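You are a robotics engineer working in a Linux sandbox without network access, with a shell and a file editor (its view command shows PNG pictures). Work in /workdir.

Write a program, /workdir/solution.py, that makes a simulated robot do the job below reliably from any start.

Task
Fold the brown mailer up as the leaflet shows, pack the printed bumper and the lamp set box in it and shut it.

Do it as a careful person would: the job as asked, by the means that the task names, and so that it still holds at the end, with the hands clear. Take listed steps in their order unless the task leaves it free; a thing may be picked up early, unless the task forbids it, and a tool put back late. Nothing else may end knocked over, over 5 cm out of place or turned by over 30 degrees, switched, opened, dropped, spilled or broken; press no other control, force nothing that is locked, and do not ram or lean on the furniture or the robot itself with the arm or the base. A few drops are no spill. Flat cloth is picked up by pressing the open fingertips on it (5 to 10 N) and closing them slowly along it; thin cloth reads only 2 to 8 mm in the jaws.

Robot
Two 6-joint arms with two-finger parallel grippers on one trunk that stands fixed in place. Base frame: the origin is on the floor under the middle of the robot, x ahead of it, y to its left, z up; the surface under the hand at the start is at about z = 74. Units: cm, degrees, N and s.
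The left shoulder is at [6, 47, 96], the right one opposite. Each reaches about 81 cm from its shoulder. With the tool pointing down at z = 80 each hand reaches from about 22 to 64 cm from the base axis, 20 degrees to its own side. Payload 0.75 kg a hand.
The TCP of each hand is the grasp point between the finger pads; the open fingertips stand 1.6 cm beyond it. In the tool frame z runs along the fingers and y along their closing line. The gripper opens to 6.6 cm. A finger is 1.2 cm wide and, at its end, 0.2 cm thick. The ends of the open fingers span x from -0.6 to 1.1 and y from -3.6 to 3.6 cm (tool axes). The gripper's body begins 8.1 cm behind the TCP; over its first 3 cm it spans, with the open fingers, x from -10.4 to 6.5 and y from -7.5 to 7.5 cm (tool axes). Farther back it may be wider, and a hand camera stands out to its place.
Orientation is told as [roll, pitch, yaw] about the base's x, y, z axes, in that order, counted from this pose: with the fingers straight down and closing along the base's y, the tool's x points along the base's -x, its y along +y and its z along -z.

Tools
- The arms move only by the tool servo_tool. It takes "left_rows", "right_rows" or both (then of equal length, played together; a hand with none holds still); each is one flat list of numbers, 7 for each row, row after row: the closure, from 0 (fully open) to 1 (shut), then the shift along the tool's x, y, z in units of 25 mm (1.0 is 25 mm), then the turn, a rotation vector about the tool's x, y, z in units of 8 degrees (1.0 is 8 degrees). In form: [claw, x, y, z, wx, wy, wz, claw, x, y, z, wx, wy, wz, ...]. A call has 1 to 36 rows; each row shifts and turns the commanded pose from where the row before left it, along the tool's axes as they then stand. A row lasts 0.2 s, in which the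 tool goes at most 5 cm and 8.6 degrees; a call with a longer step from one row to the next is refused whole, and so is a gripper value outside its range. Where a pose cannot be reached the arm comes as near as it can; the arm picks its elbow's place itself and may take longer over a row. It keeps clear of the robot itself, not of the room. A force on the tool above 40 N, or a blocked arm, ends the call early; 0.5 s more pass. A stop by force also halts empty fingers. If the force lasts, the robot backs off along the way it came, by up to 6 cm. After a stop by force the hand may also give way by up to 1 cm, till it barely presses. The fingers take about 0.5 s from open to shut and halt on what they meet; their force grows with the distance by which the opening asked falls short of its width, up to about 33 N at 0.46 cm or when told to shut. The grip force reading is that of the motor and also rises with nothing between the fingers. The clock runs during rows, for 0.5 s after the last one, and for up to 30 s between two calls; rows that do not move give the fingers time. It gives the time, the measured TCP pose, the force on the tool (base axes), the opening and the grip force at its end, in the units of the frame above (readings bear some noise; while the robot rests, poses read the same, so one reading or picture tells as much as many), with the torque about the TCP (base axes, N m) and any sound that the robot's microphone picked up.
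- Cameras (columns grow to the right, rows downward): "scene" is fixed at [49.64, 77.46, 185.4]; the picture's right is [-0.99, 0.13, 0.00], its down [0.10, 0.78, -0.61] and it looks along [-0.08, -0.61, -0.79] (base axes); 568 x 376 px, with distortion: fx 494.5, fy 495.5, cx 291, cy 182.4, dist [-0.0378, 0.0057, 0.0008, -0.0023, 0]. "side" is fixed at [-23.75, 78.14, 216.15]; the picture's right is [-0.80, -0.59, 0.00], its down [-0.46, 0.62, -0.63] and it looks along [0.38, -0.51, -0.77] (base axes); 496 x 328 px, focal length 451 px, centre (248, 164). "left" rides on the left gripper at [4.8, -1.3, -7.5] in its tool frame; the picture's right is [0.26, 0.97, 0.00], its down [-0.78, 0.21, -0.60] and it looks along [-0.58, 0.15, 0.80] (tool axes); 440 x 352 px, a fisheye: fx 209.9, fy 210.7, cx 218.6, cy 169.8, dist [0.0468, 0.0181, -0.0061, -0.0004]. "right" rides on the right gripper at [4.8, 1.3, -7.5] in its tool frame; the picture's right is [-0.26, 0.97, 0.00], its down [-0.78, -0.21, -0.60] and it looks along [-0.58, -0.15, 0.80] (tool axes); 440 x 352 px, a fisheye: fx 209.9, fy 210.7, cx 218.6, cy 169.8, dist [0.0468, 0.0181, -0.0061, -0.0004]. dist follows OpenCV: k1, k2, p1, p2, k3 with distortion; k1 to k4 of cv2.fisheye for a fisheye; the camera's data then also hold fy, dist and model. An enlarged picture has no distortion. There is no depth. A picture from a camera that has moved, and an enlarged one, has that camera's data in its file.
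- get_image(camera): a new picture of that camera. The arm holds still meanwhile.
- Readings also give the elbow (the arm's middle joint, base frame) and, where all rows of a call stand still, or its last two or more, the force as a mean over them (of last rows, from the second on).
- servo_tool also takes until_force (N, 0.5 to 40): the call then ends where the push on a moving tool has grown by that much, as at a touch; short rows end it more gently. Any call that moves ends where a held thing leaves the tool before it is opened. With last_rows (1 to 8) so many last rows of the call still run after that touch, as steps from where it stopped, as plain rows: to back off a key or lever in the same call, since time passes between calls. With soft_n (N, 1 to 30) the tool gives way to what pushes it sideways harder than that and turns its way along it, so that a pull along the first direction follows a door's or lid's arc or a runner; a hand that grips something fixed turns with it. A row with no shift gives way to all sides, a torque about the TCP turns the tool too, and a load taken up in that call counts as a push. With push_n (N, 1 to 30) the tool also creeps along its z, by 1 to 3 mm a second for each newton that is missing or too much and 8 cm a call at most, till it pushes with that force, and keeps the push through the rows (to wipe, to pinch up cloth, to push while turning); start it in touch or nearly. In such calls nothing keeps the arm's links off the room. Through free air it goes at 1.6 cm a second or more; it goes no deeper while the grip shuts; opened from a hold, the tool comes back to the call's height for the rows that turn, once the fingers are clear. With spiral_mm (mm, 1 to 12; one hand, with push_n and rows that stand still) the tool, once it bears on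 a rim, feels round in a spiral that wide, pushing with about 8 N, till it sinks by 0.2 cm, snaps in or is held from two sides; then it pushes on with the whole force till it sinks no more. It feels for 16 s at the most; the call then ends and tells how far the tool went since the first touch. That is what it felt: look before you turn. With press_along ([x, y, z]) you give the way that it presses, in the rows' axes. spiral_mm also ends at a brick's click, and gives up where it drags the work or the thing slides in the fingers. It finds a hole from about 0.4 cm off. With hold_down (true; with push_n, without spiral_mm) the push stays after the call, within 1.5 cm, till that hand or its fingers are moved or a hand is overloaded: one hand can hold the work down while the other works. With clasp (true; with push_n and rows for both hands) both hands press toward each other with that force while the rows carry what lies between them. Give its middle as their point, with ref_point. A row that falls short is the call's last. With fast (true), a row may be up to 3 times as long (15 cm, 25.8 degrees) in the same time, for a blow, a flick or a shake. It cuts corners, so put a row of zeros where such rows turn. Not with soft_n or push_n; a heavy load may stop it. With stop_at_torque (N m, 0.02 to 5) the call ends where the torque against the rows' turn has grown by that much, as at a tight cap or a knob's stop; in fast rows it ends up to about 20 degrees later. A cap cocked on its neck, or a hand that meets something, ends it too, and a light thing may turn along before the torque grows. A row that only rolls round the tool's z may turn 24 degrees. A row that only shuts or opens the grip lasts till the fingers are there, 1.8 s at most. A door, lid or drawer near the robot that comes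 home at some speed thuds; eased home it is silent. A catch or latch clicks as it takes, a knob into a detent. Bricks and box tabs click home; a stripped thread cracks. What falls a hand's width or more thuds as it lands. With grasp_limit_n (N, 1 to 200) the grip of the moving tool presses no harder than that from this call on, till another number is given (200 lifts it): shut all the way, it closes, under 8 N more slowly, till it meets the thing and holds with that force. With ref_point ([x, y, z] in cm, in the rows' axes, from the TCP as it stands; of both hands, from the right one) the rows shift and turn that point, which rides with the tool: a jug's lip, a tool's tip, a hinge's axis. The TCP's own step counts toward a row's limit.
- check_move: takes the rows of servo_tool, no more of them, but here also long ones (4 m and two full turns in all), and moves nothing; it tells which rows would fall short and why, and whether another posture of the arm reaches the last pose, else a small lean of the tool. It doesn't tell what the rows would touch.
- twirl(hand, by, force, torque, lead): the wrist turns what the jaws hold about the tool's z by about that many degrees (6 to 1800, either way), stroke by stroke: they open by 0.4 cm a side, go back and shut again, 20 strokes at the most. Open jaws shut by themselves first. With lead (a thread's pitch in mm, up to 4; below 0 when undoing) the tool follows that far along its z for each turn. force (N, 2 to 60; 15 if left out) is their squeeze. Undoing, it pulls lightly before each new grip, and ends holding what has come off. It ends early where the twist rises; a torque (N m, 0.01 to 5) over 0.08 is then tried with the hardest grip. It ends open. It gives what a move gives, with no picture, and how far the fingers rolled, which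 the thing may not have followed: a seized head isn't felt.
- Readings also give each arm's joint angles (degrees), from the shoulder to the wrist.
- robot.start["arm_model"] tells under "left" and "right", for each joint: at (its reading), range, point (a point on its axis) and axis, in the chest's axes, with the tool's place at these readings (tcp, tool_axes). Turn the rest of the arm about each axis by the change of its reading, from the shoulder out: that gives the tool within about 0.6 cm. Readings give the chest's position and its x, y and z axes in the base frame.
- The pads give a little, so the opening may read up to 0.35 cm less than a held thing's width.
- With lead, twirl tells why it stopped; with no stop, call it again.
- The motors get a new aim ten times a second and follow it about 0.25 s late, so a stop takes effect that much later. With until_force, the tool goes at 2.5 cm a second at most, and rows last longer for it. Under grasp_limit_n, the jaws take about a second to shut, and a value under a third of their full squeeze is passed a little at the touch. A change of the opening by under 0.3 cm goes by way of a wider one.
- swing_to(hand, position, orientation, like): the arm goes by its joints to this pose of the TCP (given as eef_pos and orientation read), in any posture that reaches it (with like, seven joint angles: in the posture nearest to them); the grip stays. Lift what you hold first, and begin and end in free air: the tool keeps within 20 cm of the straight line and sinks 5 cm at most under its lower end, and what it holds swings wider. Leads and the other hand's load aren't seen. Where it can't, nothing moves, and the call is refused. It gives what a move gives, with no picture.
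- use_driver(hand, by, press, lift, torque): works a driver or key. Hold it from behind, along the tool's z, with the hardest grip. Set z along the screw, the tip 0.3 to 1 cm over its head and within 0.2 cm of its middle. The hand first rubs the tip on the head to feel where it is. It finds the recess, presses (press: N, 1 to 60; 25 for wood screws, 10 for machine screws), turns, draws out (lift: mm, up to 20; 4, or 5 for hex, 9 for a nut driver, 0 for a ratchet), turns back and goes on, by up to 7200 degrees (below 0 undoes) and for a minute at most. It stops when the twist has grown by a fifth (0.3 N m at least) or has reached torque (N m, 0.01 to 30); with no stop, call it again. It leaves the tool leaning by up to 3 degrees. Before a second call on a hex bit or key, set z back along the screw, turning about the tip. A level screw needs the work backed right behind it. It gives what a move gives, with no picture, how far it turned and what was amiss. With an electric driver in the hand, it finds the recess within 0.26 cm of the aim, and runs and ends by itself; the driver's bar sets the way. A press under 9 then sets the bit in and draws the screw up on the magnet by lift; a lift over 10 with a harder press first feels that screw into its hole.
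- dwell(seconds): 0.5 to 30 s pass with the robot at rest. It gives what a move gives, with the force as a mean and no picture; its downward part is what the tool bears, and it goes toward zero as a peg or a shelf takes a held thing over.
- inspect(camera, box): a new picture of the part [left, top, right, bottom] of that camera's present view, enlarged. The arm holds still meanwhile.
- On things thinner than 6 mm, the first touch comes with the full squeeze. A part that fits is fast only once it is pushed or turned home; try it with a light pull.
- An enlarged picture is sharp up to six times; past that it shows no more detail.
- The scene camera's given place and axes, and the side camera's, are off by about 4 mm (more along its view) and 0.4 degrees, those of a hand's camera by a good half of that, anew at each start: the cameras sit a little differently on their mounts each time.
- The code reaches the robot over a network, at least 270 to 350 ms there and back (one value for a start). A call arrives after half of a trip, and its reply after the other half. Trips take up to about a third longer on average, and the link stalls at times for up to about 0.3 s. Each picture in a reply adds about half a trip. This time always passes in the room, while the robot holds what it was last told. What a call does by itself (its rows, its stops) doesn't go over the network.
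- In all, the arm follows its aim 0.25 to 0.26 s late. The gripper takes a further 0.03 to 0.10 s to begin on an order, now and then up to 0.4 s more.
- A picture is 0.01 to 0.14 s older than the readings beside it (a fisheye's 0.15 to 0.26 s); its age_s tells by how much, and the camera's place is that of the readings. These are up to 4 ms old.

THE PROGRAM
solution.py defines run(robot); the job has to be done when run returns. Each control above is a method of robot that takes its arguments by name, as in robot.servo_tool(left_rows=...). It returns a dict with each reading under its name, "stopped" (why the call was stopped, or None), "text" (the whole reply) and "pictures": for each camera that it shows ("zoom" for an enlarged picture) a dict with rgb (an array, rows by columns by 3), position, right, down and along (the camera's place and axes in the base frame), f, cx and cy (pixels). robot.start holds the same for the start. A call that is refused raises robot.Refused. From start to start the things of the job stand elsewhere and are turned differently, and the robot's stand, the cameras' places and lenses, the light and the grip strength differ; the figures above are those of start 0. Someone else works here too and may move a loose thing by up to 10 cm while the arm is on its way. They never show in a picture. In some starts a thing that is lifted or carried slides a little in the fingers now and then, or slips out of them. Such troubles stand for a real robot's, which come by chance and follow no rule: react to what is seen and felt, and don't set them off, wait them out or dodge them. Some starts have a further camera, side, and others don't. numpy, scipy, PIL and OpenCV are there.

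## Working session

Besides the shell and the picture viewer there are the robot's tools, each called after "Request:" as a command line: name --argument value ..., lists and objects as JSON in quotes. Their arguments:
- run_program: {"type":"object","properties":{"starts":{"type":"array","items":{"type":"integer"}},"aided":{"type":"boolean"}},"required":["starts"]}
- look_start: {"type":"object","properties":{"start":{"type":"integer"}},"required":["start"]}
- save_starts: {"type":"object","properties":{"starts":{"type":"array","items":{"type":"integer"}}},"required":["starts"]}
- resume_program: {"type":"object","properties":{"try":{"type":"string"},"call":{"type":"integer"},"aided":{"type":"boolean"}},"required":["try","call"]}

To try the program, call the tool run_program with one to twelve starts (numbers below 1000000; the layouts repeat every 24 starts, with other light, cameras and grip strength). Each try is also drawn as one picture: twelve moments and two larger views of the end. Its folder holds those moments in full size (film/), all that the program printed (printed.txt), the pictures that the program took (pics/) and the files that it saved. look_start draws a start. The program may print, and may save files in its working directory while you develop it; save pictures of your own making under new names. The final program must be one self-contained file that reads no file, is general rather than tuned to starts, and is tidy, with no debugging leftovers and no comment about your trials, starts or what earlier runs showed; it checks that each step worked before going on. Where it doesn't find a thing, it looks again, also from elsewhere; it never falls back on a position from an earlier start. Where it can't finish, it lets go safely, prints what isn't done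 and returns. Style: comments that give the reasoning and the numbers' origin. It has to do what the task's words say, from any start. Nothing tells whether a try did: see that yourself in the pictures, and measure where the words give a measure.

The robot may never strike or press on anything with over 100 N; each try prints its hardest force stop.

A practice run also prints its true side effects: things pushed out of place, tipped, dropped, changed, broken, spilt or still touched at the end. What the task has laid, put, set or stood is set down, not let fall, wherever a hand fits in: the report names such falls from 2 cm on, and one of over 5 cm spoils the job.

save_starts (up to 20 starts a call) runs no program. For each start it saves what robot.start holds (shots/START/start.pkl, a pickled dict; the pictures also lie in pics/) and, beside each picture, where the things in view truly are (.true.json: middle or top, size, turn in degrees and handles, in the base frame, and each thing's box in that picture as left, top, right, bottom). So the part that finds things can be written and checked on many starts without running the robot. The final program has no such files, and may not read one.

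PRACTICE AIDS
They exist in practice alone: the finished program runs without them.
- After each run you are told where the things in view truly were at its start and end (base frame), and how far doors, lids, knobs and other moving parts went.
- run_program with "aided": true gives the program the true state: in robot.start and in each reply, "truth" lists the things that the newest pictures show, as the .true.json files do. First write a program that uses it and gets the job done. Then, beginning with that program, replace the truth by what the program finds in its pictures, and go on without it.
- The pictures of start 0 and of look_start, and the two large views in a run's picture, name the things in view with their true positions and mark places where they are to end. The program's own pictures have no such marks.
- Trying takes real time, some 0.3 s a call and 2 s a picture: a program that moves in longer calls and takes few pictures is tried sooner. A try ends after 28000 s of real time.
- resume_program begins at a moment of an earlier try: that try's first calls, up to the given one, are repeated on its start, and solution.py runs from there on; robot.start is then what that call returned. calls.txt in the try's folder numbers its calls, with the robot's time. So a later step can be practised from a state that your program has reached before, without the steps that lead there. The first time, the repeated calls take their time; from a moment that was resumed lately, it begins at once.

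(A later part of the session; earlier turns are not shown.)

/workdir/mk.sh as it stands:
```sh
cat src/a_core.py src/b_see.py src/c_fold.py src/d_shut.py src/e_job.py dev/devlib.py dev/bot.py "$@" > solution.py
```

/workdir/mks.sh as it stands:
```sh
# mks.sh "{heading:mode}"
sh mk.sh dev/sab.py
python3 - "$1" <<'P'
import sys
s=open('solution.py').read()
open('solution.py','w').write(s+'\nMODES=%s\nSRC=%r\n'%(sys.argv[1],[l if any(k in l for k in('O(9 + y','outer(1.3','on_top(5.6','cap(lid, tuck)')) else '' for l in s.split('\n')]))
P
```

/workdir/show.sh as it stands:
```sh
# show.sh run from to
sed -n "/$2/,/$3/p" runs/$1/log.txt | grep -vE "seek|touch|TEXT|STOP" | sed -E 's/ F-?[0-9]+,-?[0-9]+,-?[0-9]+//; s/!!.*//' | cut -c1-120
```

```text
truly, parts that move: brown mailer left wall top turns from 90 (shut) to 0 (open) degrees: -0 at the start, -0.7 to 97.7 on the way, 81.2 at the end; brown mailer left outer wall turns from 90 (shut) to 0 (open) degrees: -0 at the start, -0.3 to 90.4 on the way, 89.6 at the end; brown mailer left inner wall turns from 90 (shut) to 0 (open) degrees: -0 at the start, -0 to 109 on the way, 98 at the end; brown mailer left front ear turns from 90 (shut) to 0 (open) degrees: -0 at the start, -39.5 to 172 on the way, 89.5 at the end; brown mailer left back ear turns from 90 (shut) to 0 (open) degrees: 0 at the start, -74.9 to 172 on the way, 89.5 at the end; brown mailer front wall turns from 90 (shut) to 0 (open) degrees: 0 at the start, 0 to 139 on the way, 90.8 at the end; brown mailer back wall turns from 90 (shut) to 0 (open) degrees: -0 at the start, -0 to 145.1 on the way, 91.3 at the end; brown mailer left lid wing turns from 90 (shut) to 0 (open) degrees: 0 at the start, 0 to 172 on the way, 90.9 at the end

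start 21: the program ran to its end; ended at 934 s after 473 calls; force stops 0; side effects: none; picture: runs/069_start21/film.png
truly, at the start (base frame, cm): brown mailer middle [34.4, 7.7, 74.1], turned -93.0 degrees; printed bumper middle [42.8, 48.3, 74.8], turned 20.0 degrees; brown mailer inside top [34.8, 7.7, 74.3], turned -93.0 degrees; lamp set box middle [38.8, -25.7, 74.9], turned -124.0 degrees; brown mailer right front ear middle [26.0, -2.7, 74.1], turned to -0.0 degrees (shut 90.0, open 0.0); brown mailer right wall top middle [33.7, -7.3, 74.1], turned to -0.0 degrees (shut 90.0, open 0.0); brown mailer right outer wall middle [33.8, -4.0, 74.1], turned to -0.0 degrees (shut 90.0, open 0.0); brown mailer right inner wall middle [33.5, -10.4, 74.1], turned to -0.0 degrees (shut 90.0, open 0.0); brown mailer front wall middle [26.4, 8.1, 74.1], turned to 0.0 degrees (shut 90.0, open 0.0); brown mailer right back ear middle [41.8, -3.4, 74.1], turned to 0.0 degrees (shut 90.0, open 0.0); brown mailer left inner wall middle [35.2, 25.8, 74.1], turned to -0.0 degrees (shut 90.0, open 0.0); brown mailer left wall top middle [35.1, 22.7, 74.1], turned to -0.0 degrees (shut 90.0, open 0.0); brown mailer left outer wall middle [34.9, 19.4, 74.1], turned to -0.0 degrees (shut 90.0, open 0.0); brown mailer left back ear middle [42.8, 18.0, 74.1], turned to 0.0 degrees (shut 90.0, open 0.0); brown mailer back wall middle [42.4, 7.3, 74.1], turned to -0.0 degrees (shut 90.0, open 0.0); brown mailer left front ear middle [27.0, 18.8, 74.1], turned to -0.0 degrees (shut 90.0, open 0.0)
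truly, at the end (base frame, cm): brown mailer middle [37.6, -0.8, 74.1], turned -90.0 degrees; printed bumper middle [36.1, -0.7, 75.1], turned -91.0 degrees; lamp set box middle [39.9, -2.9, 75.2], turned -91.0 degrees; brown mailer left lid wing middle [37.7, 6.9, 81.3], turned to 90.8 degrees (shut 90.0, open 0.0); brown mailer left wall top middle [37.7, 7.7, 80.0], turned to 83.2 degrees (shut 90.0, open 0.0); brown mailer left outer wall middle [37.7, 8.1, 77.1], turned to 89.6 degrees (shut 90.0, open 0.0); brown mailer left inner wall middle [37.7, 7.3, 77.2], turned to 96.0 degrees (shut 90.0, open 0.0); brown mailer right wall top middle [37.6, -9.3, 80.0], turned to 81.2 degrees (shut 90.0, open 0.0); brown mailer right lid wing middle [37.6, -8.4, 81.3], turned to 93.6 degrees (shut 90.0, open 0.0); brown mailer right outer wall middle [37.6, -9.7, 77.1], turned to 89.6 degrees (shut 90.0, open 0.0); brown mailer right inner wall middle [37.6, -8.9, 77.2], turned to 98.0 degrees (shut 90.0, open 0.0); brown mailer tuck flap middle [32.4, -0.8, 85.4], turned to 47.1 degrees (shut 90.0, open 0.0); brown mailer lid middle [38.9, -0.8, 82.9], turned to 54.6 degrees (shut 90.0, open 0.0); brown mailer front wall middle [32.5, -0.8, 77.0], turned to 91.3 degrees (shut 90.0, open 0.0); brown mailer back wall middle [42.8, -0.8, 77.1], turned to 88.7 degrees (shut 90.0, open 0.0); mailer leaflet middle [73.1, -0.5, 87.3], turned -98.0 degrees
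truly, parts that move: brown mailer right front ear turns from 90 (shut) to 0 (open) degrees: -0 at the start, -6.6 to 172 on the way, 89.5 at the end; brown mailer right wall top turns from 90 (shut) to 0 (open) degrees: -0 at the start, -1.2 to 96.2 on the way, 81.2 at the end; brown mailer right outer wall turns from 90 (shut) to 0 (open) degrees: -0 at the start, -11.2 to 90.8 on the way, 89.6 at the end; brown mailer right inner wall turns from 90 (shut) to 0 (open) degrees: -0 at the start, -0 to 108.7 on the way, 98 at the end; brown mailer front wall turns from 90 (shut) to 0 (open) degrees: 0 at the start, -0.1 to 139.3 on the way, 91.3 at the end; brown mailer right back ear turns from 90 (shut) to 0 (open) degrees: 0 at the start, -21.1 to 172 on the way, 89.7 at the end; brown mailer left inner wall turns from 90 (shut) to 0 (open) degrees: -0 at the start, -0 to 101 on the way, 96 at the end; brown mailer left wall top turns from 90 (shut) to 0 (open) degrees: -0 at the start, -1.6 to 95.4 on the way, 83.2 at the end

start 11: the program ran to its end; ended at 915 s after 449 calls; force stops 2, the hardest at 40 N; side effects: none; picture: runs/069_start11/film.png
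truly, at the start (base frame, cm): brown mailer middle [32.3, 1.4, 74.1], turned -124.0 degrees; printed bumper middle [27.7, 26.2, 74.8], turned 129.0 degrees; brown mailer inside top [32.6, 1.2, 74.3], turned -124.0 degrees; lamp set box middle [44.2, -27.2, 74.9], turned -113.0 degrees; brown mailer left wall top middle [40.6, 13.9, 74.1], turned to -0.0 degrees (shut 90.0, open 0.0); brown mailer left outer wall middle [38.8, 11.2, 74.1], turned to -0.0 degrees (shut 90.0, open 0.0); brown mailer left inner wall middle [42.4, 16.5, 74.1], turned to -0.0 degrees (shut 90.0, open 0.0); brown mailer left front ear middle [31.7, 14.7, 74.1], turned to -0.0 degrees (shut 90.0, open 0.0); brown mailer left back ear middle [44.8, 6.0, 74.1], turned to 0.0 degrees (shut 90.0, open 0.0); brown mailer front wall middle [25.6, 5.9, 74.1], turned to 0.0 degrees (shut 90.0, open 0.0); brown mailer back wall middle [39.0, -3.1, 74.1], turned to -0.0 degrees (shut 90.0, open 0.0); brown mailer left lid wing middle [51.0, 0.7, 74.1], turned to 0.0 degrees (shut 90.0, open 0.0); brown mailer right back ear middle [32.9, -11.9, 74.1], turned to 0.0 degrees (shut 90.0, open 0.0); brown mailer lid middle [45.5, -7.4, 74.1], turned to -0.0 degrees (shut 90.0, open 0.0); brown mailer right lid wing middle [40.1, -15.6, 74.1], turned to 0.0 degrees (shut 90.0, open 0.0); brown mailer right outer wall middle [25.8, -8.4, 74.1], turned to -0.0 degrees (shut 90.0, open 0.0)
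truly, at the end (base frame, cm): brown mailer middle [38.2, -0.1, 74.1], turned -89.0 degrees; printed bumper middle [36.6, 0.4, 75.1], turned 92.0 degrees; lamp set box middle [40.2, -1.9, 75.2], turned -89.0 degrees; brown mailer left wall top middle [38.0, 8.4, 80.0], turned to 82.8 degrees (shut 90.0, open 0.0); brown mailer left outer wall middle [38.0, 8.7, 77.1], turned to 89.6 degrees (shut 90.0, open 0.0); brown mailer left inner wall middle [38.0, 8.0, 77.2], turned to 96.5 degrees (shut 90.0, open 0.0); brown mailer left front ear middle [34.9, 8.3, 77.0], turned to 89.4 degrees (shut 90.0, open 0.0); brown mailer right wall top middle [38.3, -8.6, 80.0], turned to 82.8 degrees (shut 90.0, open 0.0); brown mailer left lid wing middle [38.1, 7.4, 77.6], turned to 94.1 degrees (shut 90.0, open 0.0); brown mailer left back ear middle [40.8, 8.5, 76.9], turned to 89.5 degrees (shut 90.0, open 0.0); brown mailer right front ear middle [35.3, -8.7, 77.0], turned to 89.9 degrees (shut 90.0, open 0.0); brown mailer right outer wall middle [38.3, -9.0, 77.1], turned to 89.6 degrees (shut 90.0, open 0.0); brown mailer right inner wall middle [38.3, -8.2, 77.2], turned to 96.5 degrees (shut 90.0, open 0.0); brown mailer lid middle [38.2, -0.1, 79.7], turned to 91.3 degrees (shut 90.0, open 0.0); brown mailer tuck flap middle [33.3, -0.2, 76.9], turned to 88.2 degrees (shut 90.0, open 0.0); brown mailer front wall middle [32.9, -0.2, 77.0], turned to 87.3 degrees (shut 90.0, open 0.0)
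truly, parts that move: brown mailer left wall top turns from 90 (shut) to 0 (open) degrees: -0 at the start, -0 to 98.7 on the way, 82.8 at the end; brown mailer left outer wall turns from 90 (shut) to 0 (open) degrees: -0 at the start, -0 to 90.6 on the way, 89.6 at the end; brown mailer left inner wall turns from 90 (shut) to 0 (open) degrees: -0 at the start, -0 to 109 on the way, 96.5 at the end; brown mailer left front ear turns from 90 (shut) to 0 (open) degrees: -0 at the start, -37.4 to 172 on the way, 89.4 at the end; brown mailer left back ear turns from 90 (shut) to 0 (open) degrees: 0 at the start, -74.6 to 172 on the way, 89.5 at the end; brown mailer front wall turns from 90 (shut) to 0 (open) degrees: 0 at the start, -0.1 to 139.9 on the way, 87.3 at the end; brown mailer back wall turns from 90 (shut) to 0 (open) degrees: -0 at the start, -0.1 to 148.6 on the way, 91.3 at the end; brown mailer left lid wing turns from 90 (shut) to 0 (open) degrees: 0 at the start, 0 to 172 on the way, 94.1 at the end

start 19: the program ran to its end; ended at 933 s after 457 calls; force stops 0; side effects: none; picture: runs/069_start19/film.png
truly, at the start (base frame, cm): brown mailer middle [46.2, 12.6, 74.1], turned -176.0 degrees; printed bumper middle [43.4, 37.0, 74.8], turned 115.0 degrees; brown mailer inside top [46.2, 12.2, 74.3], turned -176.0 degrees; lamp set box middle [57.8, -23.7, 74.9], turned -38.0 degrees; brown mailer right lid wing middle [37.5, -4.1, 74.1], turned to 0.0 degrees (shut 90.0, open 0.0); brown mailer right back ear middle [36.0, 3.9, 74.1], turned to 0.0 degrees (shut 90.0, open 0.0); brown mailer tuck flap middle [47.8, -10.8, 74.1], turned to -0.0 degrees (shut 90.0, open 0.0); brown mailer lid middle [47.3, -3.3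, 74.1], turned to -0.0 degrees (shut 90.0, open 0.0); brown mailer back wall middle [46.7, 4.5, 74.1], turned to -0.0 degrees (shut 90.0, open 0.0); brown mailer right outer wall middle [34.4, 11.7, 74.1], turned to -0.0 degrees (shut 90.0, open 0.0); brown mailer right wall top middle [31.2, 11.5, 74.1], turned to -0.0 degrees (shut 90.0, open 0.0); brown mailer right inner wall middle [28.1, 11.3, 74.1], turned to -0.0 degrees (shut 90.0, open 0.0); brown mailer left lid wing middle [57.1, -2.7, 74.1], turned to 0.0 degrees (shut 90.0, open 0.0); brown mailer right front ear middle [34.9, 19.7, 74.1], turned to -0.0 degrees (shut 90.0, open 0.0); brown mailer left back ear middle [57.4, 5.4, 74.1], turned to 0.0 degrees (shut 90.0, open 0.0); brown mailer front wall middle [45.6, 20.6, 74.1], turned to 0.0 degrees (shut 90.0, open 0.0)
truly, at the end (base frame, cm): brown mailer middle [38.0, -0.8, 74.1], turned -87.0 degrees; printed bumper middle [36.5, -0.8, 75.1], turned 92.0 degrees; lamp set box middle [40.4, -2.8, 75.2], turned 92.0 degrees; brown mailer left wall top middle [37.6, 7.8, 80.0], turned to 84.6 degrees (shut 90.0, open 0.0); brown mailer left outer wall middle [37.6, 8.1, 77.1], turned to 89.5 degrees (shut 90.0, open 0.0); brown mailer right wall top middle [38.4, -9.3, 80.0], turned to 84.5 degrees (shut 90.0, open 0.0); brown mailer left inner wall middle [37.6, 7.4, 77.2], turned to 94.6 degrees (shut 90.0, open 0.0); brown mailer left lid wing middle [37.7, 6.9, 77.6], turned to 90.5 degrees (shut 90.0, open 0.0); brown mailer left front ear middle [34.7, 7.6, 76.9], turned to 89.4 degrees (shut 90.0, open 0.0); brown mailer right outer wall middle [38.5, -9.6, 77.1], turned to 89.6 degrees (shut 90.0, open 0.0); brown mailer right inner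 wall middle [38.4, -8.9, 77.2], turned to 94.7 degrees (shut 90.0, open 0.0); brown mailer right lid wing middle [38.5, -8.1, 77.7], turned to 100.1 degrees (shut 90.0, open 0.0); brown mailer lid middle [38.1, -0.8, 79.7], turned to 91.2 degrees (shut 90.0, open 0.0); brown mailer back wall middle [43.1, -0.5, 77.1], turned to 91.3 degrees (shut 90.0, open 0.0); brown mailer tuck flap middle [33.1, -1.0, 77.0], turned to 88.4 degrees (shut 90.0, open 0.0); brown mailer front wall middle [32.8, -1.0, 77.0], turned to 89.0 degrees (shut 90.0, open 0.0)
truly, parts that move: brown mailer right lid wing turns from 90 (shut) to 0 (open) degrees: 0 at the start, 0 to 172 on the way, 100.1 at the end; brown mailer right back ear turns from 90 (shut) to 0 (open) degrees: 0 at the start, -29.7 to 172 on the way, 91.2 at the end; brown mailer tuck flap turns from 90 (shut) to 0 (open) degrees: -0 at the start, -1.4 to 116.2 on the way, 88.4 at the end; brown mailer lid turns from 90 (shut) to 0 (open) degrees: -0 at the start, -51.4 to 91.3 on the way, 91.2 at the end; brown mailer back wall turns from 90 (shut) to 0 (open) degrees: -0 at the start, -0.1 to 148.7 on the way, 91.3 at the end; brown mailer right outer wall turns from 90 (shut) to 0 (open) degrees: -0 at the start, -20 to 90.5 on the way, 89.6 at the end; brown mailer right wall top turns from 90 (shut) to 0 (open) degrees: -0 at the start, -2.9 to 86.4 on the way, 84.5 at the end; brown mailer right inner wall turns from 90 (shut) to 0 (open) degrees: -0 at the start, -0.1 to 110.9 on the way, 94.7 at the end

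start 0: the program ran to its end; ended at 680 s after 355 calls; force stops 0; side effects: none; picture: runs/069_start0/film.png
truly, at the start (base frame, cm): brown mailer middle [40.6, -0.1, 74.1], turned -122.0 degrees; printed bumper middle [41.0, 29.3, 74.8], turned 50.0 degrees; brown mailer inside top [40.9, -0.3, 74.3], turned -122.0 degrees; lamp set box middle [45.5, -32.8, 74.9], turned -176.0 degrees; brown mailer right back ear middle [41.6, -13.4, 74.1], turned to 0.0 degrees (shut 90.0, open 0.0); brown mailer right wall top middle [32.7, -12.8, 74.1], turned to -0.0 degrees (shut 90.0, open 0.0); brown mailer right inner wall middle [31.0, -15.5, 74.1], turned to -0.0 degrees (shut 90.0, open 0.0); brown mailer right outer wall middle [34.4, -10.0, 74.1], turned to -0.0 degrees (shut 90.0, open 0.0); brown mailer right lid wing middle [49.0, -16.8, 74.1], turned to 0.0 degrees (shut 90.0, open 0.0); brown mailer right front ear middle [28.2, -5.0, 74.1], turned to -0.0 degrees (shut 90.0, open 0.0); brown mailer back wall middle [47.4, -4.3, 74.1], turned to -0.0 degrees (shut 90.0, open 0.0); brown mailer lid middle [54.1, -8.5, 74.1], turned to -0.0 degrees (shut 90.0, open 0.0); brown mailer left front ear middle [39.5, 13.2, 74.1], turned to -0.0 degrees (shut 90.0, open 0.0); brown mailer front wall middle [33.8, 4.2, 74.1], turned to 0.0 degrees (shut 90.0, open 0.0); brown mailer tuck flap middle [60.5, -12.4, 74.1], turned to -0.0 degrees (shut 90.0, open 0.0); brown mailer left outer wall middle [46.8, 9.9, 74.1], turned to -0.0 degrees (shut 90.0, open 0.0)
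truly, at the end (base frame, cm): brown mailer middle [41.7, 0.7, 74.1], turned -88.0 degrees; printed bumper middle [39.9, 39.1, 74.9], turned 52.0 degrees; brown mailer inside top [42.1, 0.7, 74.3], turned -88.0 degrees; lamp set box middle [45.5, -32.8, 74.9], turned -176.0 degrees; brown mailer right inner wall middle [42.1, -9.0, 80.3], turned to 71.5 degrees (shut 90.0, open 0.0); brown mailer front wall middle [36.2, 0.5, 77.0], turned to 82.8 degrees (shut 90.0, open 0.0); brown mailer right wall top middle [42.2, -11.7, 79.1], turned to 37.6 degrees (shut 90.0, open 0.0); brown mailer right lid wing middle [48.2, -8.8, 84.9], turned to 1.2 degrees (shut 90.0, open 0.0); brown mailer left front ear middle [38.0, 9.4, 77.2], turned to 80.5 degrees (shut 90.0, open 0.0); brown mailer right front ear middle [38.8, -7.8, 77.2], turned to 91.4 degrees (shut 90.0, open 0.0); brown mailer right outer wall middle [42.1, -9.9, 76.5], turned to 52.0 degrees (shut 90.0, open 0.0); brown mailer right back ear middle [45.2, -7.7, 77.1], turned to 88.6 degrees (shut 90.0, open 0.0); brown mailer left back ear middle [44.6, 9.0, 77.1], turned to 99.5 degrees (shut 90.0, open 0.0); brown mailer lid middle [47.9, 1.0, 84.9], turned to 0.6 degrees (shut 90.0, open 0.0); brown mailer back wall middle [47.1, 0.9, 77.1], turned to 84.1 degrees (shut 90.0, open 0.0); brown mailer left outer wall middle [41.2, 12.5, 74.2], turned to 0.1 degrees (shut 90.0, open 0.0)
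truly, parts that move: brown mailer right back ear turns from 90 (shut) to 0 (open) degrees: 0 at the start, -27.8 to 172 on the way, 88.6 at the end; brown mailer right wall top turns from 90 (shut) to 0 (open) degrees: -0 at the start, -1.5 to 69.7 on the way, 37.6 at the end; brown mailer right inner wall turns from 90 (shut) to 0 (open) degrees: -0 at the start, -0 to 119.8 on the way, 71.5 at the end; brown mailer right outer wall turns from 90 (shut) to 0 (open) degrees: -0 at the start, -13.4 to 90.5 on the way, 52 at the end; brown mailer right lid wing turns from 90 (shut) to 0 (open) degrees: 0 at the start, 0 to 2.7 on the way, 1.2 at the end; brown mailer right front ear turns from 90 (shut) to 0 (open) degrees: -0 at the start, -7.5 to 172 on the way, 91.4 at the end; brown mailer back wall turns from 90 (shut) to 0 (open) degrees: -0 at the start, -0.2 to 148.1 on the way, 84.1 at the end; brown mailer lid turns from 90 (shut) to 0 (open) degrees: -0 at the start, -0.2 to 1.5 on the way, 0.6 at the end

start 5: the program ran to its end; ended at 863 s after 415 calls; force stops 0; side effects: none; picture: runs/069_start5/film.png
truly, at the start (base frame, cm): brown mailer middle [37.4, -5.8, 74.1], turned -104.0 degrees; printed bumper middle [51.5, 25.8, 74.8], turned -1.0 degrees; brown mailer inside top [37.8, -5.9, 74.3], turned -104.0 degrees; lamp set box middle [46.0, -27.3, 74.9], turned -160.0 degrees; brown mailer right outer wall middle [34.5, -17.2, 74.1], turned to -0.0 degrees (shut 90.0, open 0.0); brown mailer right wall top middle [33.7, -20.3, 74.1], turned to -0.0 degrees (shut 90.0, open 0.0); brown mailer right back ear middle [42.4, -18.2, 74.1], turned to 0.0 degrees (shut 90.0, open 0.0); brown mailer right inner wall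 middle [32.9, -23.4, 74.1], turned to -0.0 degrees (shut 90.0, open 0.0); brown mailer left front ear middle [32.4, 6.6, 74.1], turned to -0.0 degrees (shut 90.0, open 0.0); brown mailer left outer wall middle [40.3, 5.6, 74.1], turned to -0.0 degrees (shut 90.0, open 0.0); brown mailer left wall top middle [41.1, 8.7, 74.1], turned to -0.0 degrees (shut 90.0, open 0.0); brown mailer right front ear middle [27.1, -14.2, 74.1], turned to -0.0 degrees (shut 90.0, open 0.0); brown mailer left inner wall middle [41.9, 11.8, 74.1], turned to -0.0 degrees (shut 90.0, open 0.0); brown mailer right lid wing middle [50.4, -19.3, 74.1], turned to 0.0 degrees (shut 90.0, open 0.0); brown mailer back wall middle [45.2, -7.8, 74.1], turned to -0.0 degrees (shut 90.0, open 0.0); brown mailer front wall middle [29.6, -3.8, 74.1], turned to 0.0 degrees (shut 90.0, open 0.0)
truly, at the end (base frame, cm): brown mailer middle [38.2, -0.2, 74.1], turned -88.0 degrees; printed bumper middle [36.2, -0.4, 75.5], turned -95.0 degrees; brown mailer inside top [38.6, -0.2, 74.3], turned -88.0 degrees; lamp set box middle [40.3, -2.6, 75.2], turned -85.0 degrees; brown mailer left wall top middle [38.0, 8.3, 80.0], turned to 80.8 degrees (shut 90.0, open 0.0); brown mailer left outer wall middle [38.0, 8.6, 77.1], turned to 89.6 degrees (shut 90.0, open 0.0); brown mailer left inner wall middle [38.0, 7.9, 77.2], turned to 98.4 degrees (shut 90.0, open 0.0); brown mailer left lid wing middle [38.1, 7.4, 77.6], turned to 91.6 degrees (shut 90.0, open 0.0); brown mailer right wall top middle [38.5, -8.7, 80.0], turned to 83.3 degrees (shut 90.0, open 0.0); brown mailer right outer wall middle [38.5, -9.1, 77.1], turned to 89.6 degrees (shut 90.0, open 0.0); brown mailer right inner wall middle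 [38.5, -8.4, 77.2], turned to 95.9 degrees (shut 90.0, open 0.0); brown mailer right lid wing middle [38.6, -7.5, 77.6], turned to 100.0 degrees (shut 90.0, open 0.0); brown mailer lid middle [38.3, -0.2, 79.7], turned to 91.3 degrees (shut 90.0, open 0.0); brown mailer tuck flap middle [33.4, -0.4, 76.9], turned to 88.3 degrees (shut 90.0, open 0.0); brown mailer front wall middle [33.0, -0.4, 77.0], turned to 88.9 degrees (shut 90.0, open 0.0); brown mailer back wall middle [43.3, -0.1, 77.1], turned to 91.3 degrees (shut 90.0, open 0.0)
truly, parts that move: brown mailer right outer wall turns from 90 (shut) to 0 (open) degrees: -0 at the start, -8.6 to 90.9 on the way, 89.6 at the end; brown mailer right wall top turns from 90 (shut) to 0 (open) degrees: -0 at the start, -0.6 to 97.4 on the way, 83.3 at the end; brown mailer right back ear turns from 90 (shut) to 0 (open) degrees: 0 at the start, -23.8 to 172 on the way, 90 at the end; brown mailer right inner wall turns from 90 (shut) to 0 (open) degrees: -0 at the start, -0 to 108.6 on the way, 95.9 at the end; brown mailer left front ear turns from 90 (shut) to 0 (open) degrees: -0 at the start, -39.2 to 172 on the way, 89.5 at the end; brown mailer left outer wall turns from 90 (shut) to 0 (open) degrees: -0 at the start, -0.2 to 90.7 on the way, 89.6 at the end; brown mailer left wall top turns from 90 (shut) to 0 (open) degrees: -0 at the start, -0 to 97.4 on the way, 80.8 at the end; brown mailer right front ear turns from 90 (shut) to 0 (open) degrees: -0 at the start, -6.7 to 172 on the way, 89.5 at the end

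start 8: the program ran to its end; ended at 968 s after 479 calls; force stops 0; side effects: none; picture: runs/069_start8/film.png
truly, at the start (base frame, cm): brown mailer middle [32.1, 0.4, 74.1], turned -82.0 degrees; printed bumper middle [38.3, 27.6, 74.8], turned -68.0 degrees; brown mailer inside top [32.4, 0.4, 74.3], turned -82.0 degrees; lamp set box middle [27.7, -26.8, 74.9], turned -139.0 degrees; brown mailer left back ear middle [38.4, 12.1, 74.1], turned to 0.0 degrees (shut 90.0, open 0.0); brown mailer right wall top middle [34.1, -14.5, 74.1], turned to -0.0 degrees (shut 90.0, open 0.0); brown mailer right outer wall middle [33.7, -11.3, 74.1], turned to -0.0 degrees (shut 90.0, open 0.0); brown mailer right inner wall middle [34.6, -17.6, 74.1], turned to -0.0 degrees (shut 90.0, open 0.0); brown mailer left wall top middle [30.0, 15.2, 74.1], turned to -0.0 degrees (shut 90.0, open 0.0); brown mailer left inner wall middle [29.5, 18.3, 74.1], turned to -0.0 degrees (shut 90.0, open 0.0); brown mailer left lid wing middle [46.5, 12.3, 74.1], turned to 0.0 degrees (shut 90.0, open 0.0); brown mailer left outer wall middle [30.4, 12.0, 74.1], turned to -0.0 degrees (shut 90.0, open 0.0); brown mailer right front ear middle [25.7, -11.4, 74.1], turned to -0.0 degrees (shut 90.0, open 0.0); brown mailer right back ear middle [41.4, -9.2, 74.1], turned to 0.0 degrees (shut 90.0, open 0.0); brown mailer back wall middle [40.0, 1.5, 74.1], turned to -0.0 degrees (shut 90.0, open 0.0); brown mailer front wall middle [24.1, -0.8, 74.1], turned to 0.0 degrees (shut 90.0, open 0.0)
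truly, at the end (base frame, cm): brown mailer middle [38.6, -0.8, 74.1], turned -87.0 degrees; printed bumper middle [37.0, -0.6, 75.1], turned -87.0 degrees; brown mailer inside top [39.0, -0.8, 74.3], turned -87.0 degrees; lamp set box middle [41.0, -2.9, 75.2], turned -89.0 degrees; brown mailer left wall top middle [38.2, 7.7, 80.0], turned to 79.6 degrees (shut 90.0, open 0.0); brown mailer left outer wall middle [38.2, 8.0, 77.1], turned to 89.6 degrees (shut 90.0, open 0.0); brown mailer left inner wall middle [38.2, 7.3, 77.3], turned to 99.6 degrees (shut 90.0, open 0.0); brown mailer left front ear middle [34.9, 7.5, 77.2], turned to 89.5 degrees (shut 90.0, open 0.0); brown mailer left lid wing middle [38.4, 6.9, 77.6], turned to 91.0 degrees (shut 90.0, open 0.0); brown mailer right wall top middle [39.1, -9.3, 80.0], turned to 81.1 degrees (shut 90.0, open 0.0); brown mailer right front ear middle [35.9, -9.5, 77.2], turned to 89.8 degrees (shut 90.0, open 0.0); brown mailer right outer wall middle [39.1, -9.6, 77.1], turned to 89.6 degrees (shut 90.0, open 0.0); brown mailer right inner wall middle [39.1, -8.9, 77.2], turned to 98.1 degrees (shut 90.0, open 0.0); brown mailer right lid wing middle [39.2, -8.1, 77.6], turned to 100.0 degrees (shut 90.0, open 0.0); brown mailer lid middle [38.7, -0.8, 79.7], turned to 91.8 degrees (shut 90.0, open 0.0); brown mailer tuck flap middle [33.8, -1.1, 76.9], turned to 87.6 degrees (shut 90.0, open 0.0)
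truly, parts that move: brown mailer left back ear turns from 90 (shut) to 0 (open) degrees: 0 at the start, -75.2 to 172 on the way, 89.5 at the end; brown mailer right wall top turns from 90 (shut) to 0 (open) degrees: -0 at the start, -0.8 to 93.9 on the way, 81.1 at the end; brown mailer right outer wall turns from 90 (shut) to 0 (open) degrees: -0 at the start, -5.4 to 90.8 on the way, 89.6 at the end; brown mailer right inner wall turns from 90 (shut) to 0 (open) degrees: -0 at the start, -0 to 106.1 on the way, 98.1 at the end; brown mailer left wall top turns from 90 (shut) to 0 (open) degrees: -0 at the start, -0 to 91.9 on the way, 79.6 at the end; brown mailer left inner wall turns from 90 (shut) to 0 (open) degrees: -0 at the start, -0 to 108.9 on the way, 99.6 at the end; brown mailer left lid wing turns from 90 (shut) to 0 (open) degrees: 0 at the start, 0 to 172 on the way, 91 at the end; brown mailer left outer wall turns from 90 (shut) to 0 (open) degrees: -0 at the start, -0 to 90.7 on the way, 89.6 at the end

start 18: the program ran to its end; ended at 896 s after 428 calls; force stops 0; side effects: none; picture: runs/069_start18/film.png
truly, at the start (base frame, cm): brown mailer middle [37.1, 3.1, 74.1], turned -72.0 degrees; printed bumper middle [35.9, 35.3, 74.8], turned -14.0 degrees; brown mailer inside top [37.5, 3.2, 74.3], turned -72.0 degrees; lamp set box middle [36.4, -25.1, 74.9], turned -59.0 degrees; brown mailer right wall top middle [41.6, -11.2, 74.1], turned to 0.0 degrees (shut 90.0, open 0.0); brown mailer right inner wall middle [42.5, -14.2, 74.1], turned to 0.0 degrees (shut 90.0, open 0.0); brown mailer right outer wall middle [40.6, -8.1, 74.1], turned to -0.0 degrees (shut 90.0, open 0.0); brown mailer left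 back ear middle [41.4, 15.7, 74.1], turned to 0.0 degrees (shut 90.0, open 0.0); brown mailer left outer wall middle [33.5, 14.3, 74.1], turned to -0.0 degrees (shut 90.0, open 0.0); brown mailer left wall top middle [32.6, 17.4, 74.1], turned to -0.0 degrees (shut 90.0, open 0.0); brown mailer right front ear middle [32.8, -9.6, 74.1], turned to -0.0 degrees (shut 90.0, open 0.0); brown mailer left inner wall middle [31.6, 20.4, 74.1], turned to -0.0 degrees (shut 90.0, open 0.0); brown mailer right back ear middle [47.9, -4.8, 74.1], turned to 0.0 degrees (shut 90.0, open 0.0); brown mailer left lid wing middle [49.4, 17.2, 74.1], turned to 0.0 degrees (shut 90.0, open 0.0); brown mailer back wall middle [44.8, 5.5, 74.1], turned to -0.0 degrees (shut 90.0, open 0.0); brown mailer left front ear middle [26.3, 10.9, 74.1], turned to -0.0 degrees (shut 90.0, open 0.0)
truly, at the end (base frame, cm): brown mailer middle [38.6, -0.7, 74.1], turned -89.0 degrees; printed bumper middle [37.2, -1.0, 75.1], turned -87.0 degrees; brown mailer inside top [39.0, -0.6, 74.3], turned -89.0 degrees; lamp set box middle [40.8, -2.9, 75.2], turned -91.0 degrees; brown mailer left wall top middle [38.4, 7.9, 80.0], turned to 83.6 degrees (shut 90.0, open 0.0); brown mailer left outer wall middle [38.4, 8.2, 77.1], turned to 89.6 degrees (shut 90.0, open 0.0); brown mailer left inner wall middle [38.4, 7.5, 77.2], turned to 95.7 degrees (shut 90.0, open 0.0); brown mailer right wall top middle [38.8, -9.2, 80.0], turned to 82.9 degrees (shut 90.0, open 0.0); brown mailer left lid wing middle [38.5, 7.0, 77.6], turned to 91.8 degrees (shut 90.0, open 0.0); brown mailer right front ear middle [35.9, -9.2, 76.9], turned to 89.8 degrees (shut 90.0, open 0.0); brown mailer right outer wall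 middle [38.8, -9.5, 77.1], turned to 89.6 degrees (shut 90.0, open 0.0); brown mailer right inner wall middle [38.8, -8.8, 77.2], turned to 96.4 degrees (shut 90.0, open 0.0); brown mailer right lid wing middle [38.9, -8.0, 77.6], turned to 100.4 degrees (shut 90.0, open 0.0); brown mailer lid middle [38.6, -0.7, 79.7], turned to 91.3 degrees (shut 90.0, open 0.0); brown mailer tuck flap middle [33.7, -0.8, 76.9], turned to 88.3 degrees (shut 90.0, open 0.0); brown mailer front wall middle [33.4, -0.8, 77.0], turned to 89.0 degrees (shut 90.0, open 0.0)
truly, parts that move: brown mailer right wall top turns from 90 (shut) to 0 (open) degrees: 0 at the start, -1.3 to 97.8 on the way, 82.9 at the end; brown mailer right inner wall turns from 90 (shut) to 0 (open) degrees: 0 at the start, 0 to 99.4 on the way, 96.4 at the end; brown mailer right outer wall turns from 90 (shut) to 0 (open) degrees: -0 at the start, -16.5 to 90.7 on the way, 89.6 at the end; brown mailer left back ear turns from 90 (shut) to 0 (open) degrees: 0 at the start, -74.8 to 172 on the way, 89.5 at the end; brown mailer left outer wall turns from 90 (shut) to 0 (open) degrees: -0 at the start, -0 to 90.7 on the way, 89.6 at the end; brown mailer left wall top turns from 90 (shut) to 0 (open) degrees: -0 at the start, -0.6 to 97.4 on the way, 83.6 at the end; brown mailer right front ear turns from 90 (shut) to 0 (open) degrees: -0 at the start, -7.3 to 172 on the way, 89.8 at the end; brown mailer left inner wall turns from 90 (shut) to 0 (open) degrees: -0 at the start, -0 to 99.3 on the way, 95.7 at the end
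```

```bash
cd /workdir; for s in 6 7 22 21 11 19 0 5 8 18; do echo == $s $(grep -E "MODE|UNFIN|DONE|heard|is_shut [TF]" runs/069_start$s/log.txt | tr '\n' ' '); done
```

```text
== 6 MODE tds TEXT 250 heard: click TEXT 304 heard: click 425 is_shut False 442 is_shut False 459 is_shut False 476 is_shut False 482 is_shut False UNFINISHED the lid does not stay shut
== 7 MODE DT TEXT 235 heard: click TEXT 283 heard: click 412 is_shut True 418 is_shut True DONE
== 22 MODE tds TEXT 230 heard: click TEXT 284 heard: click 404 is_shut False 421 is_shut False 438 is_shut False 455 is_shut False 461 is_shut False UNFINISHED the lid does not stay shut
== 21 MODE DTs TEXT 245 heard: click TEXT 291 heard: click 413 is_shut False 430 is_shut False 447 is_shut False 464 is_shut False 470 is_shut False UNFINISHED the lid does not stay shut
== 11 MODE TEXT 265 heard: click TEXT 318 heard: click 442 is_shut True 448 is_shut True DONE
== 19 MODE TEXT 268 heard: click TEXT 320 heard: click 450 is_shut True 456 is_shut True DONE
== 0 MODE UNFINISHED the right side wall has not clicked home
== 5 MODE TEXT 223 heard: click TEXT 278 heard: click 408 is_shut True 414 is_shut True DONE
== 8 MODE TEXT 257 heard: click TEXT 325 heard: click 472 is_shut True 478 is_shut True DONE
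== 18 MODE TEXT 241 heard: click TEXT 293 heard: click 421 is_shut True 427 is_shut True DONE
```

```bash
cd /workdir; sed -n '/MARK raise_walls/,$p' runs/069_start0/log.txt | grep -vE "over:|inspect_side|lift_edge|look" | sed -E 's/ F-?[0-9]+,-?[0-9]+,-?[0-9]+//; s/!!.*//' | cut -c1-130 | head -120
```

```text
MARK raise_walls 155
   clock 280.4
157 grab:8 |r -5.3,-2.2,8.9 e0.2,0.3,-0.1 w4.52 |box -0.4,-0.2 1
158 grab:10 |r -5.0,-2.6,3.0 e0.2,-0.1,-0.2 w0.19 |box -0.1,-0.2 -0 B84 F89
159 grab:19 |r -5.3,-2.4,3.0 e-0.1,0.1,-0.3 w0.19 |box -0.4,0.0 0 t1 
160 pressed |r -4.8,-1.6,2.9 e0.4,0.9,-0.4 w0.19 |box 0.2,0.7 0 F88
164 sweep:12 |l -8.6,17.0,6.1 e0.1,-0.0,0.2 w0.00 |box -0.2,-0.1 0
165 sweep:14 |l -8.7,11.4,3.2 e0.0,-0.0,-0.3 w0.00 |box -0.1,-0.0 0
166 sweep:15 |l -4.9,8.6,3.7 e0.1,0.1,-0.3 w6.17 |box -0.1,-0.0 0 Lfe91
167 sweep:17 |l -4.8,7.2,3.7 e0.1,0.2,-0.3 w4.85 |box -0.1,-0.0 0 Lfe119
168 sweep:18 |l -4.6,6.5,3.6 e0.1,0.2,-0.2 w1.49 |box -0.1,-0.0 -1 Lfe153
169 sweep:19 |l -4.7,6.4,3.7 e0.3,0.2,-0.1 w0.66 |box 0.1,-0.1 -1 Lfe172
171 sweep:25 |l -3.8,16.0,7.3 e-0.1,-0.0,-0.0 w3.01 |box 0.1,-0.0 -1 Lfe100
174 sweep:12 |l 8.8,17.1,5.8 e0.1,0.1,-0.1 w0.00 |box -0.2,-0.4 0
175 sweep:14 |l 9.0,11.3,3.5 e0.2,-0.1,0.0 w0.00 |box -0.2,-0.4 0
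176 sweep:15 |l 5.2,8.4,3.8 e0.2,-0.1,-0.2 w6.19 |box -0.2,-0.4 0 B86 Lbe89
177 sweep:17 |l 5.1,7.1,3.8 e0.2,0.1,-0.2 w4.79 |box -0.2,-0.4 0 B83 Lbe112
178 sweep:18 |l 5.0,6.3,3.7 e0.3,0.0,-0.2 w1.26 |box -0.1,-0.4 0 B90 Lbe155
179 sweep:19 |l 5.1,6.1,3.6 e0.1,-0.1,-0.2 w0.51 |box -0.1,-0.4 0 B93 Lbe172 
181 sweep:25 |l 3.6,16.0,7.3 e-0.0,-0.0,-0.1 w3.05 |box -0.1,-0.4 0 B87 Lbe100 
   STOP 182 stopped in row 1 (right hand): the force on the tool changed by as much as was asked; the commanded pose now lies on t
182 relax:3 |r -5.0,-2.7,3.0 e0.0,0.0,0.0 w0.19 |box -0.1,-0.3 0
183 ungrab:2 |r -5.4,-2.7,9.6 e-0.1,-0.0,-0.4 w3.97 |box 0.0,-0.3 0 F83
188 grab:8 |l -5.3,2.6,8.4 e0.2,0.1,-0.6 w4.51 |box -0.1,-0.4 0
189 grab:10 |l -4.6,2.9,2.8 e0.6,0.4,-0.4 w0.18 |box 0.2,-0.4 0 B84 F90
190 grab:19 |l -5.0,2.8,2.8 e0.2,0.3,-0.5 w0.18 |box -0.1,-0.4 0 F88
191 pressed |l -4.5,1.9,2.8 e0.7,-0.6,-0.5 w0.18 |box 0.5,-1.2 0
195 sweep:12 |r -8.6,-16.6,6.2 e0.1,0.4,0.3 w0.04 |box -0.3,-0.0 -0
196 sweep:14 |r -8.6,-11.6,3.3 e0.1,-0.2,-0.2 w0.04 |box -0.3,-0.1 -0 Lfe99
197 sweep:15 |r -4.9,-8.9,3.4 e0.1,-0.4,-0.5 w6.25 |box -0.2,-0.1 -0 Rfe86
198 sweep:17 |r -4.9,-7.3,3.5 e-0.0,-0.3,-0.5 w4.86 |box -0.2,-0.1 -0 Rfe116
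199 sweep:18 |r -4.6,-6.8,3.4 e0.1,-0.5,-0.4 w1.48 |box -0.1,-0.0 1 Rfe149
200 sweep:19 |r -4.6,-6.7,3.5 e0.4,-0.5,-0.3 w0.45 |box -0.0,0.1 2 Rfe172
202 sweep:25 |r -3.8,-16.3,7.1 e-0.1,-0.3,-0.2 w2.96 |box 0.1,-0.0 2 Rfe100
205 sweep:12 |r 8.8,-17.0,5.8 e0.1,0.0,-0.1 w0.00 |box -0.3,-0.0 0
206 sweep:14 |r 8.7,-11.3,3.3 e-0.0,0.1,-0.2 w0.00 |box -0.3,-0.0 0
207 sweep:15 |r 5.2,-8.7,3.9 e0.2,-0.2,-0.0 w6.46 |box -0.3,-0.0 -1 t1 B88 Rbe90
208 sweep:17 |r 4.9,-7.2,3.8 e0.1,-0.2,-0.2 w4.86 |box -0.3,-0.0 -1 B84 Rbe116
209 sweep:18 |r 4.8,-6.6,3.6 e0.1,-0.4,-0.2 w1.45 |box -0.3,-0.0 -1 B88 Rbe152 
210 sweep:19 |r 5.0,-6.5,3.6 e0.0,-0.3,-0.2 w0.46 |box -0.2,-0.1 0 B92 F87 Lfe96 Rbe172 
212 sweep:25 |r 3.8,-16.0,7.3 e0.1,0.0,-0.0 w3.03 |box -0.2,-0.1 0 B85 Rbe100 
   STATE B85 F87 Lbe100 Lfe96 Lw1 Rbe100 Rfe100 Rw1 (array([41.5, -1.4, 74.2]), 2.0, 0)
MARK fold_ears 212
   clock 415.7
213 nudge:3 |r 5.4,-10.3,12.1 e0.2,0.0,0.1 w6.62 |box -0.2,-0.1 0
214 nudge:4 |r 1.2,-10.4,12.0 e0.1,-0.1,-0.0 w6.62 |box -0.2,-0.1 0 B93 Rw3 lid2
215 nudge:5 |r 3.4,-10.5,11.9 e-0.1,-0.2,-0.1 w6.62 |box -0.2,-0.2 0 B88
216 nudge:6 |r 4.7,-17.2,12.0 e-0.0,-0.2,0.0 w6.62 |box -0.2,-0.2 0
   STATE B88 F87 Lbe100 Lfe96 Lw1 Rbe100 Rfe100 Rw2 lid2 (array([41.5, -1.5, 74.2]), 2.0, 0)
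220 side_wall:7 |r -2.9,-19.9,14.1 e-0.1,0.1,0.1 w6.62 |box -0.3,0.2 0
   edge dy -0.35
228 side_wall:9 |r -2.8,-15.2,3.3 e0.0,0.1,-0.1 w0.15 |box -0.1,0.2 0 Ri68 Ro3
229 side_wall:21 |r -2.8,-8.3,9.4 e0.0,0.0,0.4 w0.16 |box -0.1,0.2 0 Ri8 Ro89 Rt-2
230 side_wall:26 |r -1.0,-10.4,5.4 e-0.0,-0.0,-0.1 w3.47 |box -0.1,0.2 0 Ri31 Ro56 Rt4
231 side_wall:27 |r -0.9,-8.9,6.0 e0.1,-0.3,-0.1 w3.04 |box -0.1,0.2 0 Ro72
232 side_wall:28 |r -0.8,-10.3,5.5 e0.1,-0.2,-0.3 w0.23 |box -0.1,0.2 0 Ri7 Rt5
233 side_wall:33 |r -1.1,-10.9,5.4 e-0.2,0.2,0.1 w0.23 |box -0.3,0.1 -1 t1 Lfe93 Ri8 Ro66 Rt19
234 side_wall:33 |r -1.0,-11.9,4.9 e-0.1,0.2,0.1 w0.22 |box -0.3,0.1 -1 t1 Ro54 Rt40
235 side_wall:33 |r -1.0,-12.8,4.1 e-0.1,0.1,-0.0 w0.23 |box -0.3,0.1 -1 Ro42 Rt61 
237 side_wall:35 |r -0.9,-12.5,3.7 e-0.1,-0.1,-0.3 w3.05 |box -0.3,0.0 -1 Ri26 Ro39 Rt32 
238 side_wall:36 |r -2.7,-20.6,12.2 e0.1,0.1,0.0 w3.44 |box -0.3,0.0 -1
239 roll:8 |r -1.5,-10.4,6.4 e-0.2,-0.3,-0.2 w3.22 |box -0.2,0.0 -1 Ri40 Ro73 Rt45
240 roll:13 |r -1.5,-9.1,6.4 e-0.2,-0.2,-0.1 w2.80 |box -0.2,0.0 -1 Ro82 Rt48
241 roll:13 |r -1.5,-8.3,5.8 e-0.1,0.1,0.1 w2.37 |box -0.2,0.0 -1 Ri50 Ro86 Rt58
242 roll:13 |r -1.4,-8.1,5.3 e-0.1,0.1,0.3 w2.20 |box -0.2,0.0 -1 Rbe97 Rfe94 Ri56 Rt70
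243 roll:13 |r -1.4,-8.1,4.5 e-0.0,-0.0,0.3 w2.00 |box -0.2,0.0 -1 Rbe89 Rfe89 Ri87 Rt66
244 roll:13 |r -1.5,-7.8,3.4 e-0.1,-0.0,0.1 w2.39 |box -0.2,0.0 -1 Ri90 Ro88
245 roll:13 |r -1.5,-7.7,2.5 e-0.1,-0.1,0.0 w2.78 |box -0.2,0.0 -1
246 roll:13 |r -1.6,-7.5,1.8 e-0.2,-0.1,-0.0 w2.89 |box -0.2,0.0 -1 Ri93
247 roll:17 |r -1.7,-8.1,1.3 e-0.3,-0.4,-0.5 w2.52 |box -0.2,0.0 -1 Ri100 Rt68
248 roll:17 |r -1.7,-8.1,1.4 e-0.3,-0.2,-0.4 w2.01 |box -0.2,0.0 -1 Ri104 Ro89
249 roll:17 |r -1.7,-8.1,1.4 e-0.3,-0.0,-0.4 w1.62 |box -0.2,0.0 -1 Ri106
250 roll:17 |r -1.7,-8.4,1.4 e-0.3,-0.1,-0.4 w1.26 |box -0.2,0.0 -1 Ri112
251 roll:17 |r -1.8,-8.3,1.4 e-0.4,0.2,-0.4 w0.91 |box -0.3,-0.1 -1
252 roll:18 |r -1.7,-8.4,1.4 e-0.3,0.2,0.7 w0.93 |box -0.3,-0.1 -1 Lfe91
253 roll:21 |r -1.8,-8.5,0.5 e-0.4,-0.0,-0.1 w1.33 |box -0.3,-0.1 -1 Ri114 Rt65
254 roll:17 |r -1.7,-8.5,1.3 e-0.3,-0.2,-0.5 w1.34 |box -0.3,-0.2 -1 Ri116 Rt62
255 roll:17 |r -1.8,-8.4,1.3 e-0.3,0.1,-0.5 w0.87 |box -0.3,-0.2 -1
256 roll:18 |r -1.6,-8.4,1.3 e-0.2,0.1,0.6 w0.95 |box -0.2,-0.2 -1 F85
257 roll:21 |r -1.7,-8.4,1.3 e-0.3,0.1,0.6 w1.34 |box -0.2,-0.2 -1
258 roll:17 |r -1.6,-8.5,1.3 e-0.2,-0.2,-0.5 w1.35 |box -0.2,-0.2 -1
259 roll:17 |r -1.7,-8.4,1.3 e-0.3,0.1,-0.5 w0.91 |box -0.3,-0.3 -1 Ri118
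260 roll:18 |r -1.6,-8.5,1.3 e-0.2,0.0,0.6 w0.95 |box -0.2,-0.3 -1
261 roll:21 |r -1.6,-8.5,1.3 e-0.2,0.1,0.6 w1.34 |box -0.2,-0.3 -1 Ri116
262 roll:22 |r -1.6,-8.7,0.7 e-0.2,-0.2,-0.5 w3.07 |box -0.2,-0.3 -1 Lfe90 Ri111 Rt59
263 roll:23 |r -1.7,-8.8,7.0 e-0.3,-0.3,-0.5 w0.00 |box -0.2,-0.3 -1 Ri70 Ro52 Rt38
264 roll:26 |r 0.2,-8.2,7.4 e0.2,0.3,0.1 w0.00 |box -0.2,-0.3 -1
265 roll:27 |r 0.2,-8.1,6.2 e0.2,0.4,0.6 w0.00 |box -0.2,-0.3 -1 Ri80 Ro50 Rt41
266 roll:28 |r -1.3,-15.9,9.6 e0.1,0.1,0.6 w2.99 |box -0.2,-0.3 -1 Ri70 Rt38
267 roll:32 |r -1.2,-7.6,5.9 e0.2,-0.0,0.2 w3.39 |box -0.2,-0.3 -1 Ro87
268 roll:13 |r -1.2,-7.8,5.8 e0.3,0.0,0.2 w2.54 |box -0.2,-0.3 -1 B87 Rbe94 Rfe93 Ro90
269 roll:13 |r -1.2,-8.0,5.7 e0.3,0.1,0.4 w2.21 |box -0.2,-0.3 -1 Ri72 Rt40
270 roll:13 |r -1.1,-8.1,5.5 e0.2,0.2,0.5 w2.21 |box -0.2,-0.3 -1 Ri77 Ro88 Rt43
271 roll:13 |r -1.0,-8.0,4.7 e0.4,0.1,0.5 w2.04 |box -0.2,-0.2 -1 Rbe91 Rfe91 Ri94 Ro89 Rt48 Rw1
272 roll:13 |r -1.0,-7.8,3.7 e0.5,-0.1,0.4 w2.13 |box -0.2,-0.2 -1 Ri100 Rt53
273 roll:13 |r -1.0,-7.6,3.0 e0.4,0.0,0.5 w2.68 |box -0.2,-0.2 -1 Ri98
274 roll:13 |r -1.0,-7.4,2.2 e0.4,0.0,0.4 w2.94 |box -0.2,-0.2 -1 Ri100
275 roll:17 |r -1.0,-7.6,1.9 e0.4,0.0,0.1 w2.59 |box -0.1,-0.2 -1 Lfe88 Rbe89 Ri104
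276 roll:17 |r -1.1,-7.9,1.9 e0.3,0.0,0.1 w2.00 |box -0.1,-0.1 0 Ri110 Rt55
277 roll:17 |r -1.1,-8.0,2.0 e0.3,0.1,0.2 w1.66 |box -0.1,-0.1 0 Ri112 Rt57
278 roll:17 |r -1.1,-8.2,2.0 e0.3,0.1,0.1 w1.17 |box -0.1,-0.1 0 Ri117
279 roll:17 |r -1.2,-8.3,2.0 e0.2,0.2,0.2 w0.84 |box -0.1,-0.2 -1 Ri119 Rt60
280 roll:18 |r -1.0,-8.4,1.9 e0.3,0.1,1.3 w0.90 |box -0.1,-0.1 0 Ri118 Rt62
281 roll:21 |r -1.1,-8.3,1.9 e0.3,0.2,1.3 w1.32 |box -0.1,-0.1 0 Ri115
282 roll:17 |r -1.3,-8.2,2.0 e0.2,0.1,0.2 w1.33 |box -0.1,-0.1 -1 Rt59
283 roll:17 |r -1.2,-8.3,2.0 e0.2,0.2,0.2 w0.85 |box -0.1,-0.1 -1 Ri119
284 roll:18 |r -1.1,-8.3,2.0 e0.3,0.2,1.3 w0.88 |box 0.0,-0.1 0 Ri116 Rt63
285 roll:21 |r -1.1,-8.3,2.0 e0.3,0.2,1.3 w1.26 |box 0.0,-0.1 0 Ri114
286 roll:17 |r -1.2,-8.1,1.8 e0.2,0.1,-0.1 w1.34 |box 0.0,-0.1 0 Lfe87 Rt60
287 roll:17 |r -1.3,-8.3,1.8 e0.1,0.2,-0.0 w0.84 |box 0.0,-0.1 0 Ri118 Rt61
288 roll:18 |r -1.1,-8.3,1.7 e0.3,0.2,1.1 w0.88 |box 0.1,0.0 0
289 roll:21 |r -1.1,-8.4,1.0 e0.3,0.2,0.4 w1.33 |box 0.1,0.0 0 Ri116
290 roll:22 |r -1.3,-8.3,1.2 e0.1,0.2,0.0 w3.02 |box 0.1,0.0 0 Ri111 Rt56
291 roll:23 |r -1.4,-8.5,7.7 e-0.0,-0.0,0.2 w0.00 |box 0.0,-0.1 0 Rfe88 Ri71 Ro52 Rt38
292 roll:26 |r 0.1,-8.3,7.3 e0.1,0.2,0.0 w0.00 |box 0.0,-0.1 0
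293 roll:27 |r 0.1,-8.1,6.1 e0.1,0.4,0.5 w0.00 |box 0.0,-0.1 0 Rfe91 Ri80 Rt41
294 roll:28 |r -1.1,-15.7,8.9 e0.3,0.3,-0.1 w3.00 |box 0.0,-0.1 0 Ri71 Rt38
295 roll:32 |r -1.4,-7.6,5.7 e0.1,-0.1,-0.0 w3.40 |box 0.0,-0.1 0 Rbe92 Rfe98 Ro85
296 roll:13 |r -1.3,-7.7,5.7 e0.2,0.1,0.1 w2.50 |box 0.0,-0.1 0 Ro89
297 roll:13 |r -1.2,-7.9,5.5 e0.2,0.1,0.2 w2.18 |box 0.0,-0.1 0 Ri77 Rt42
```

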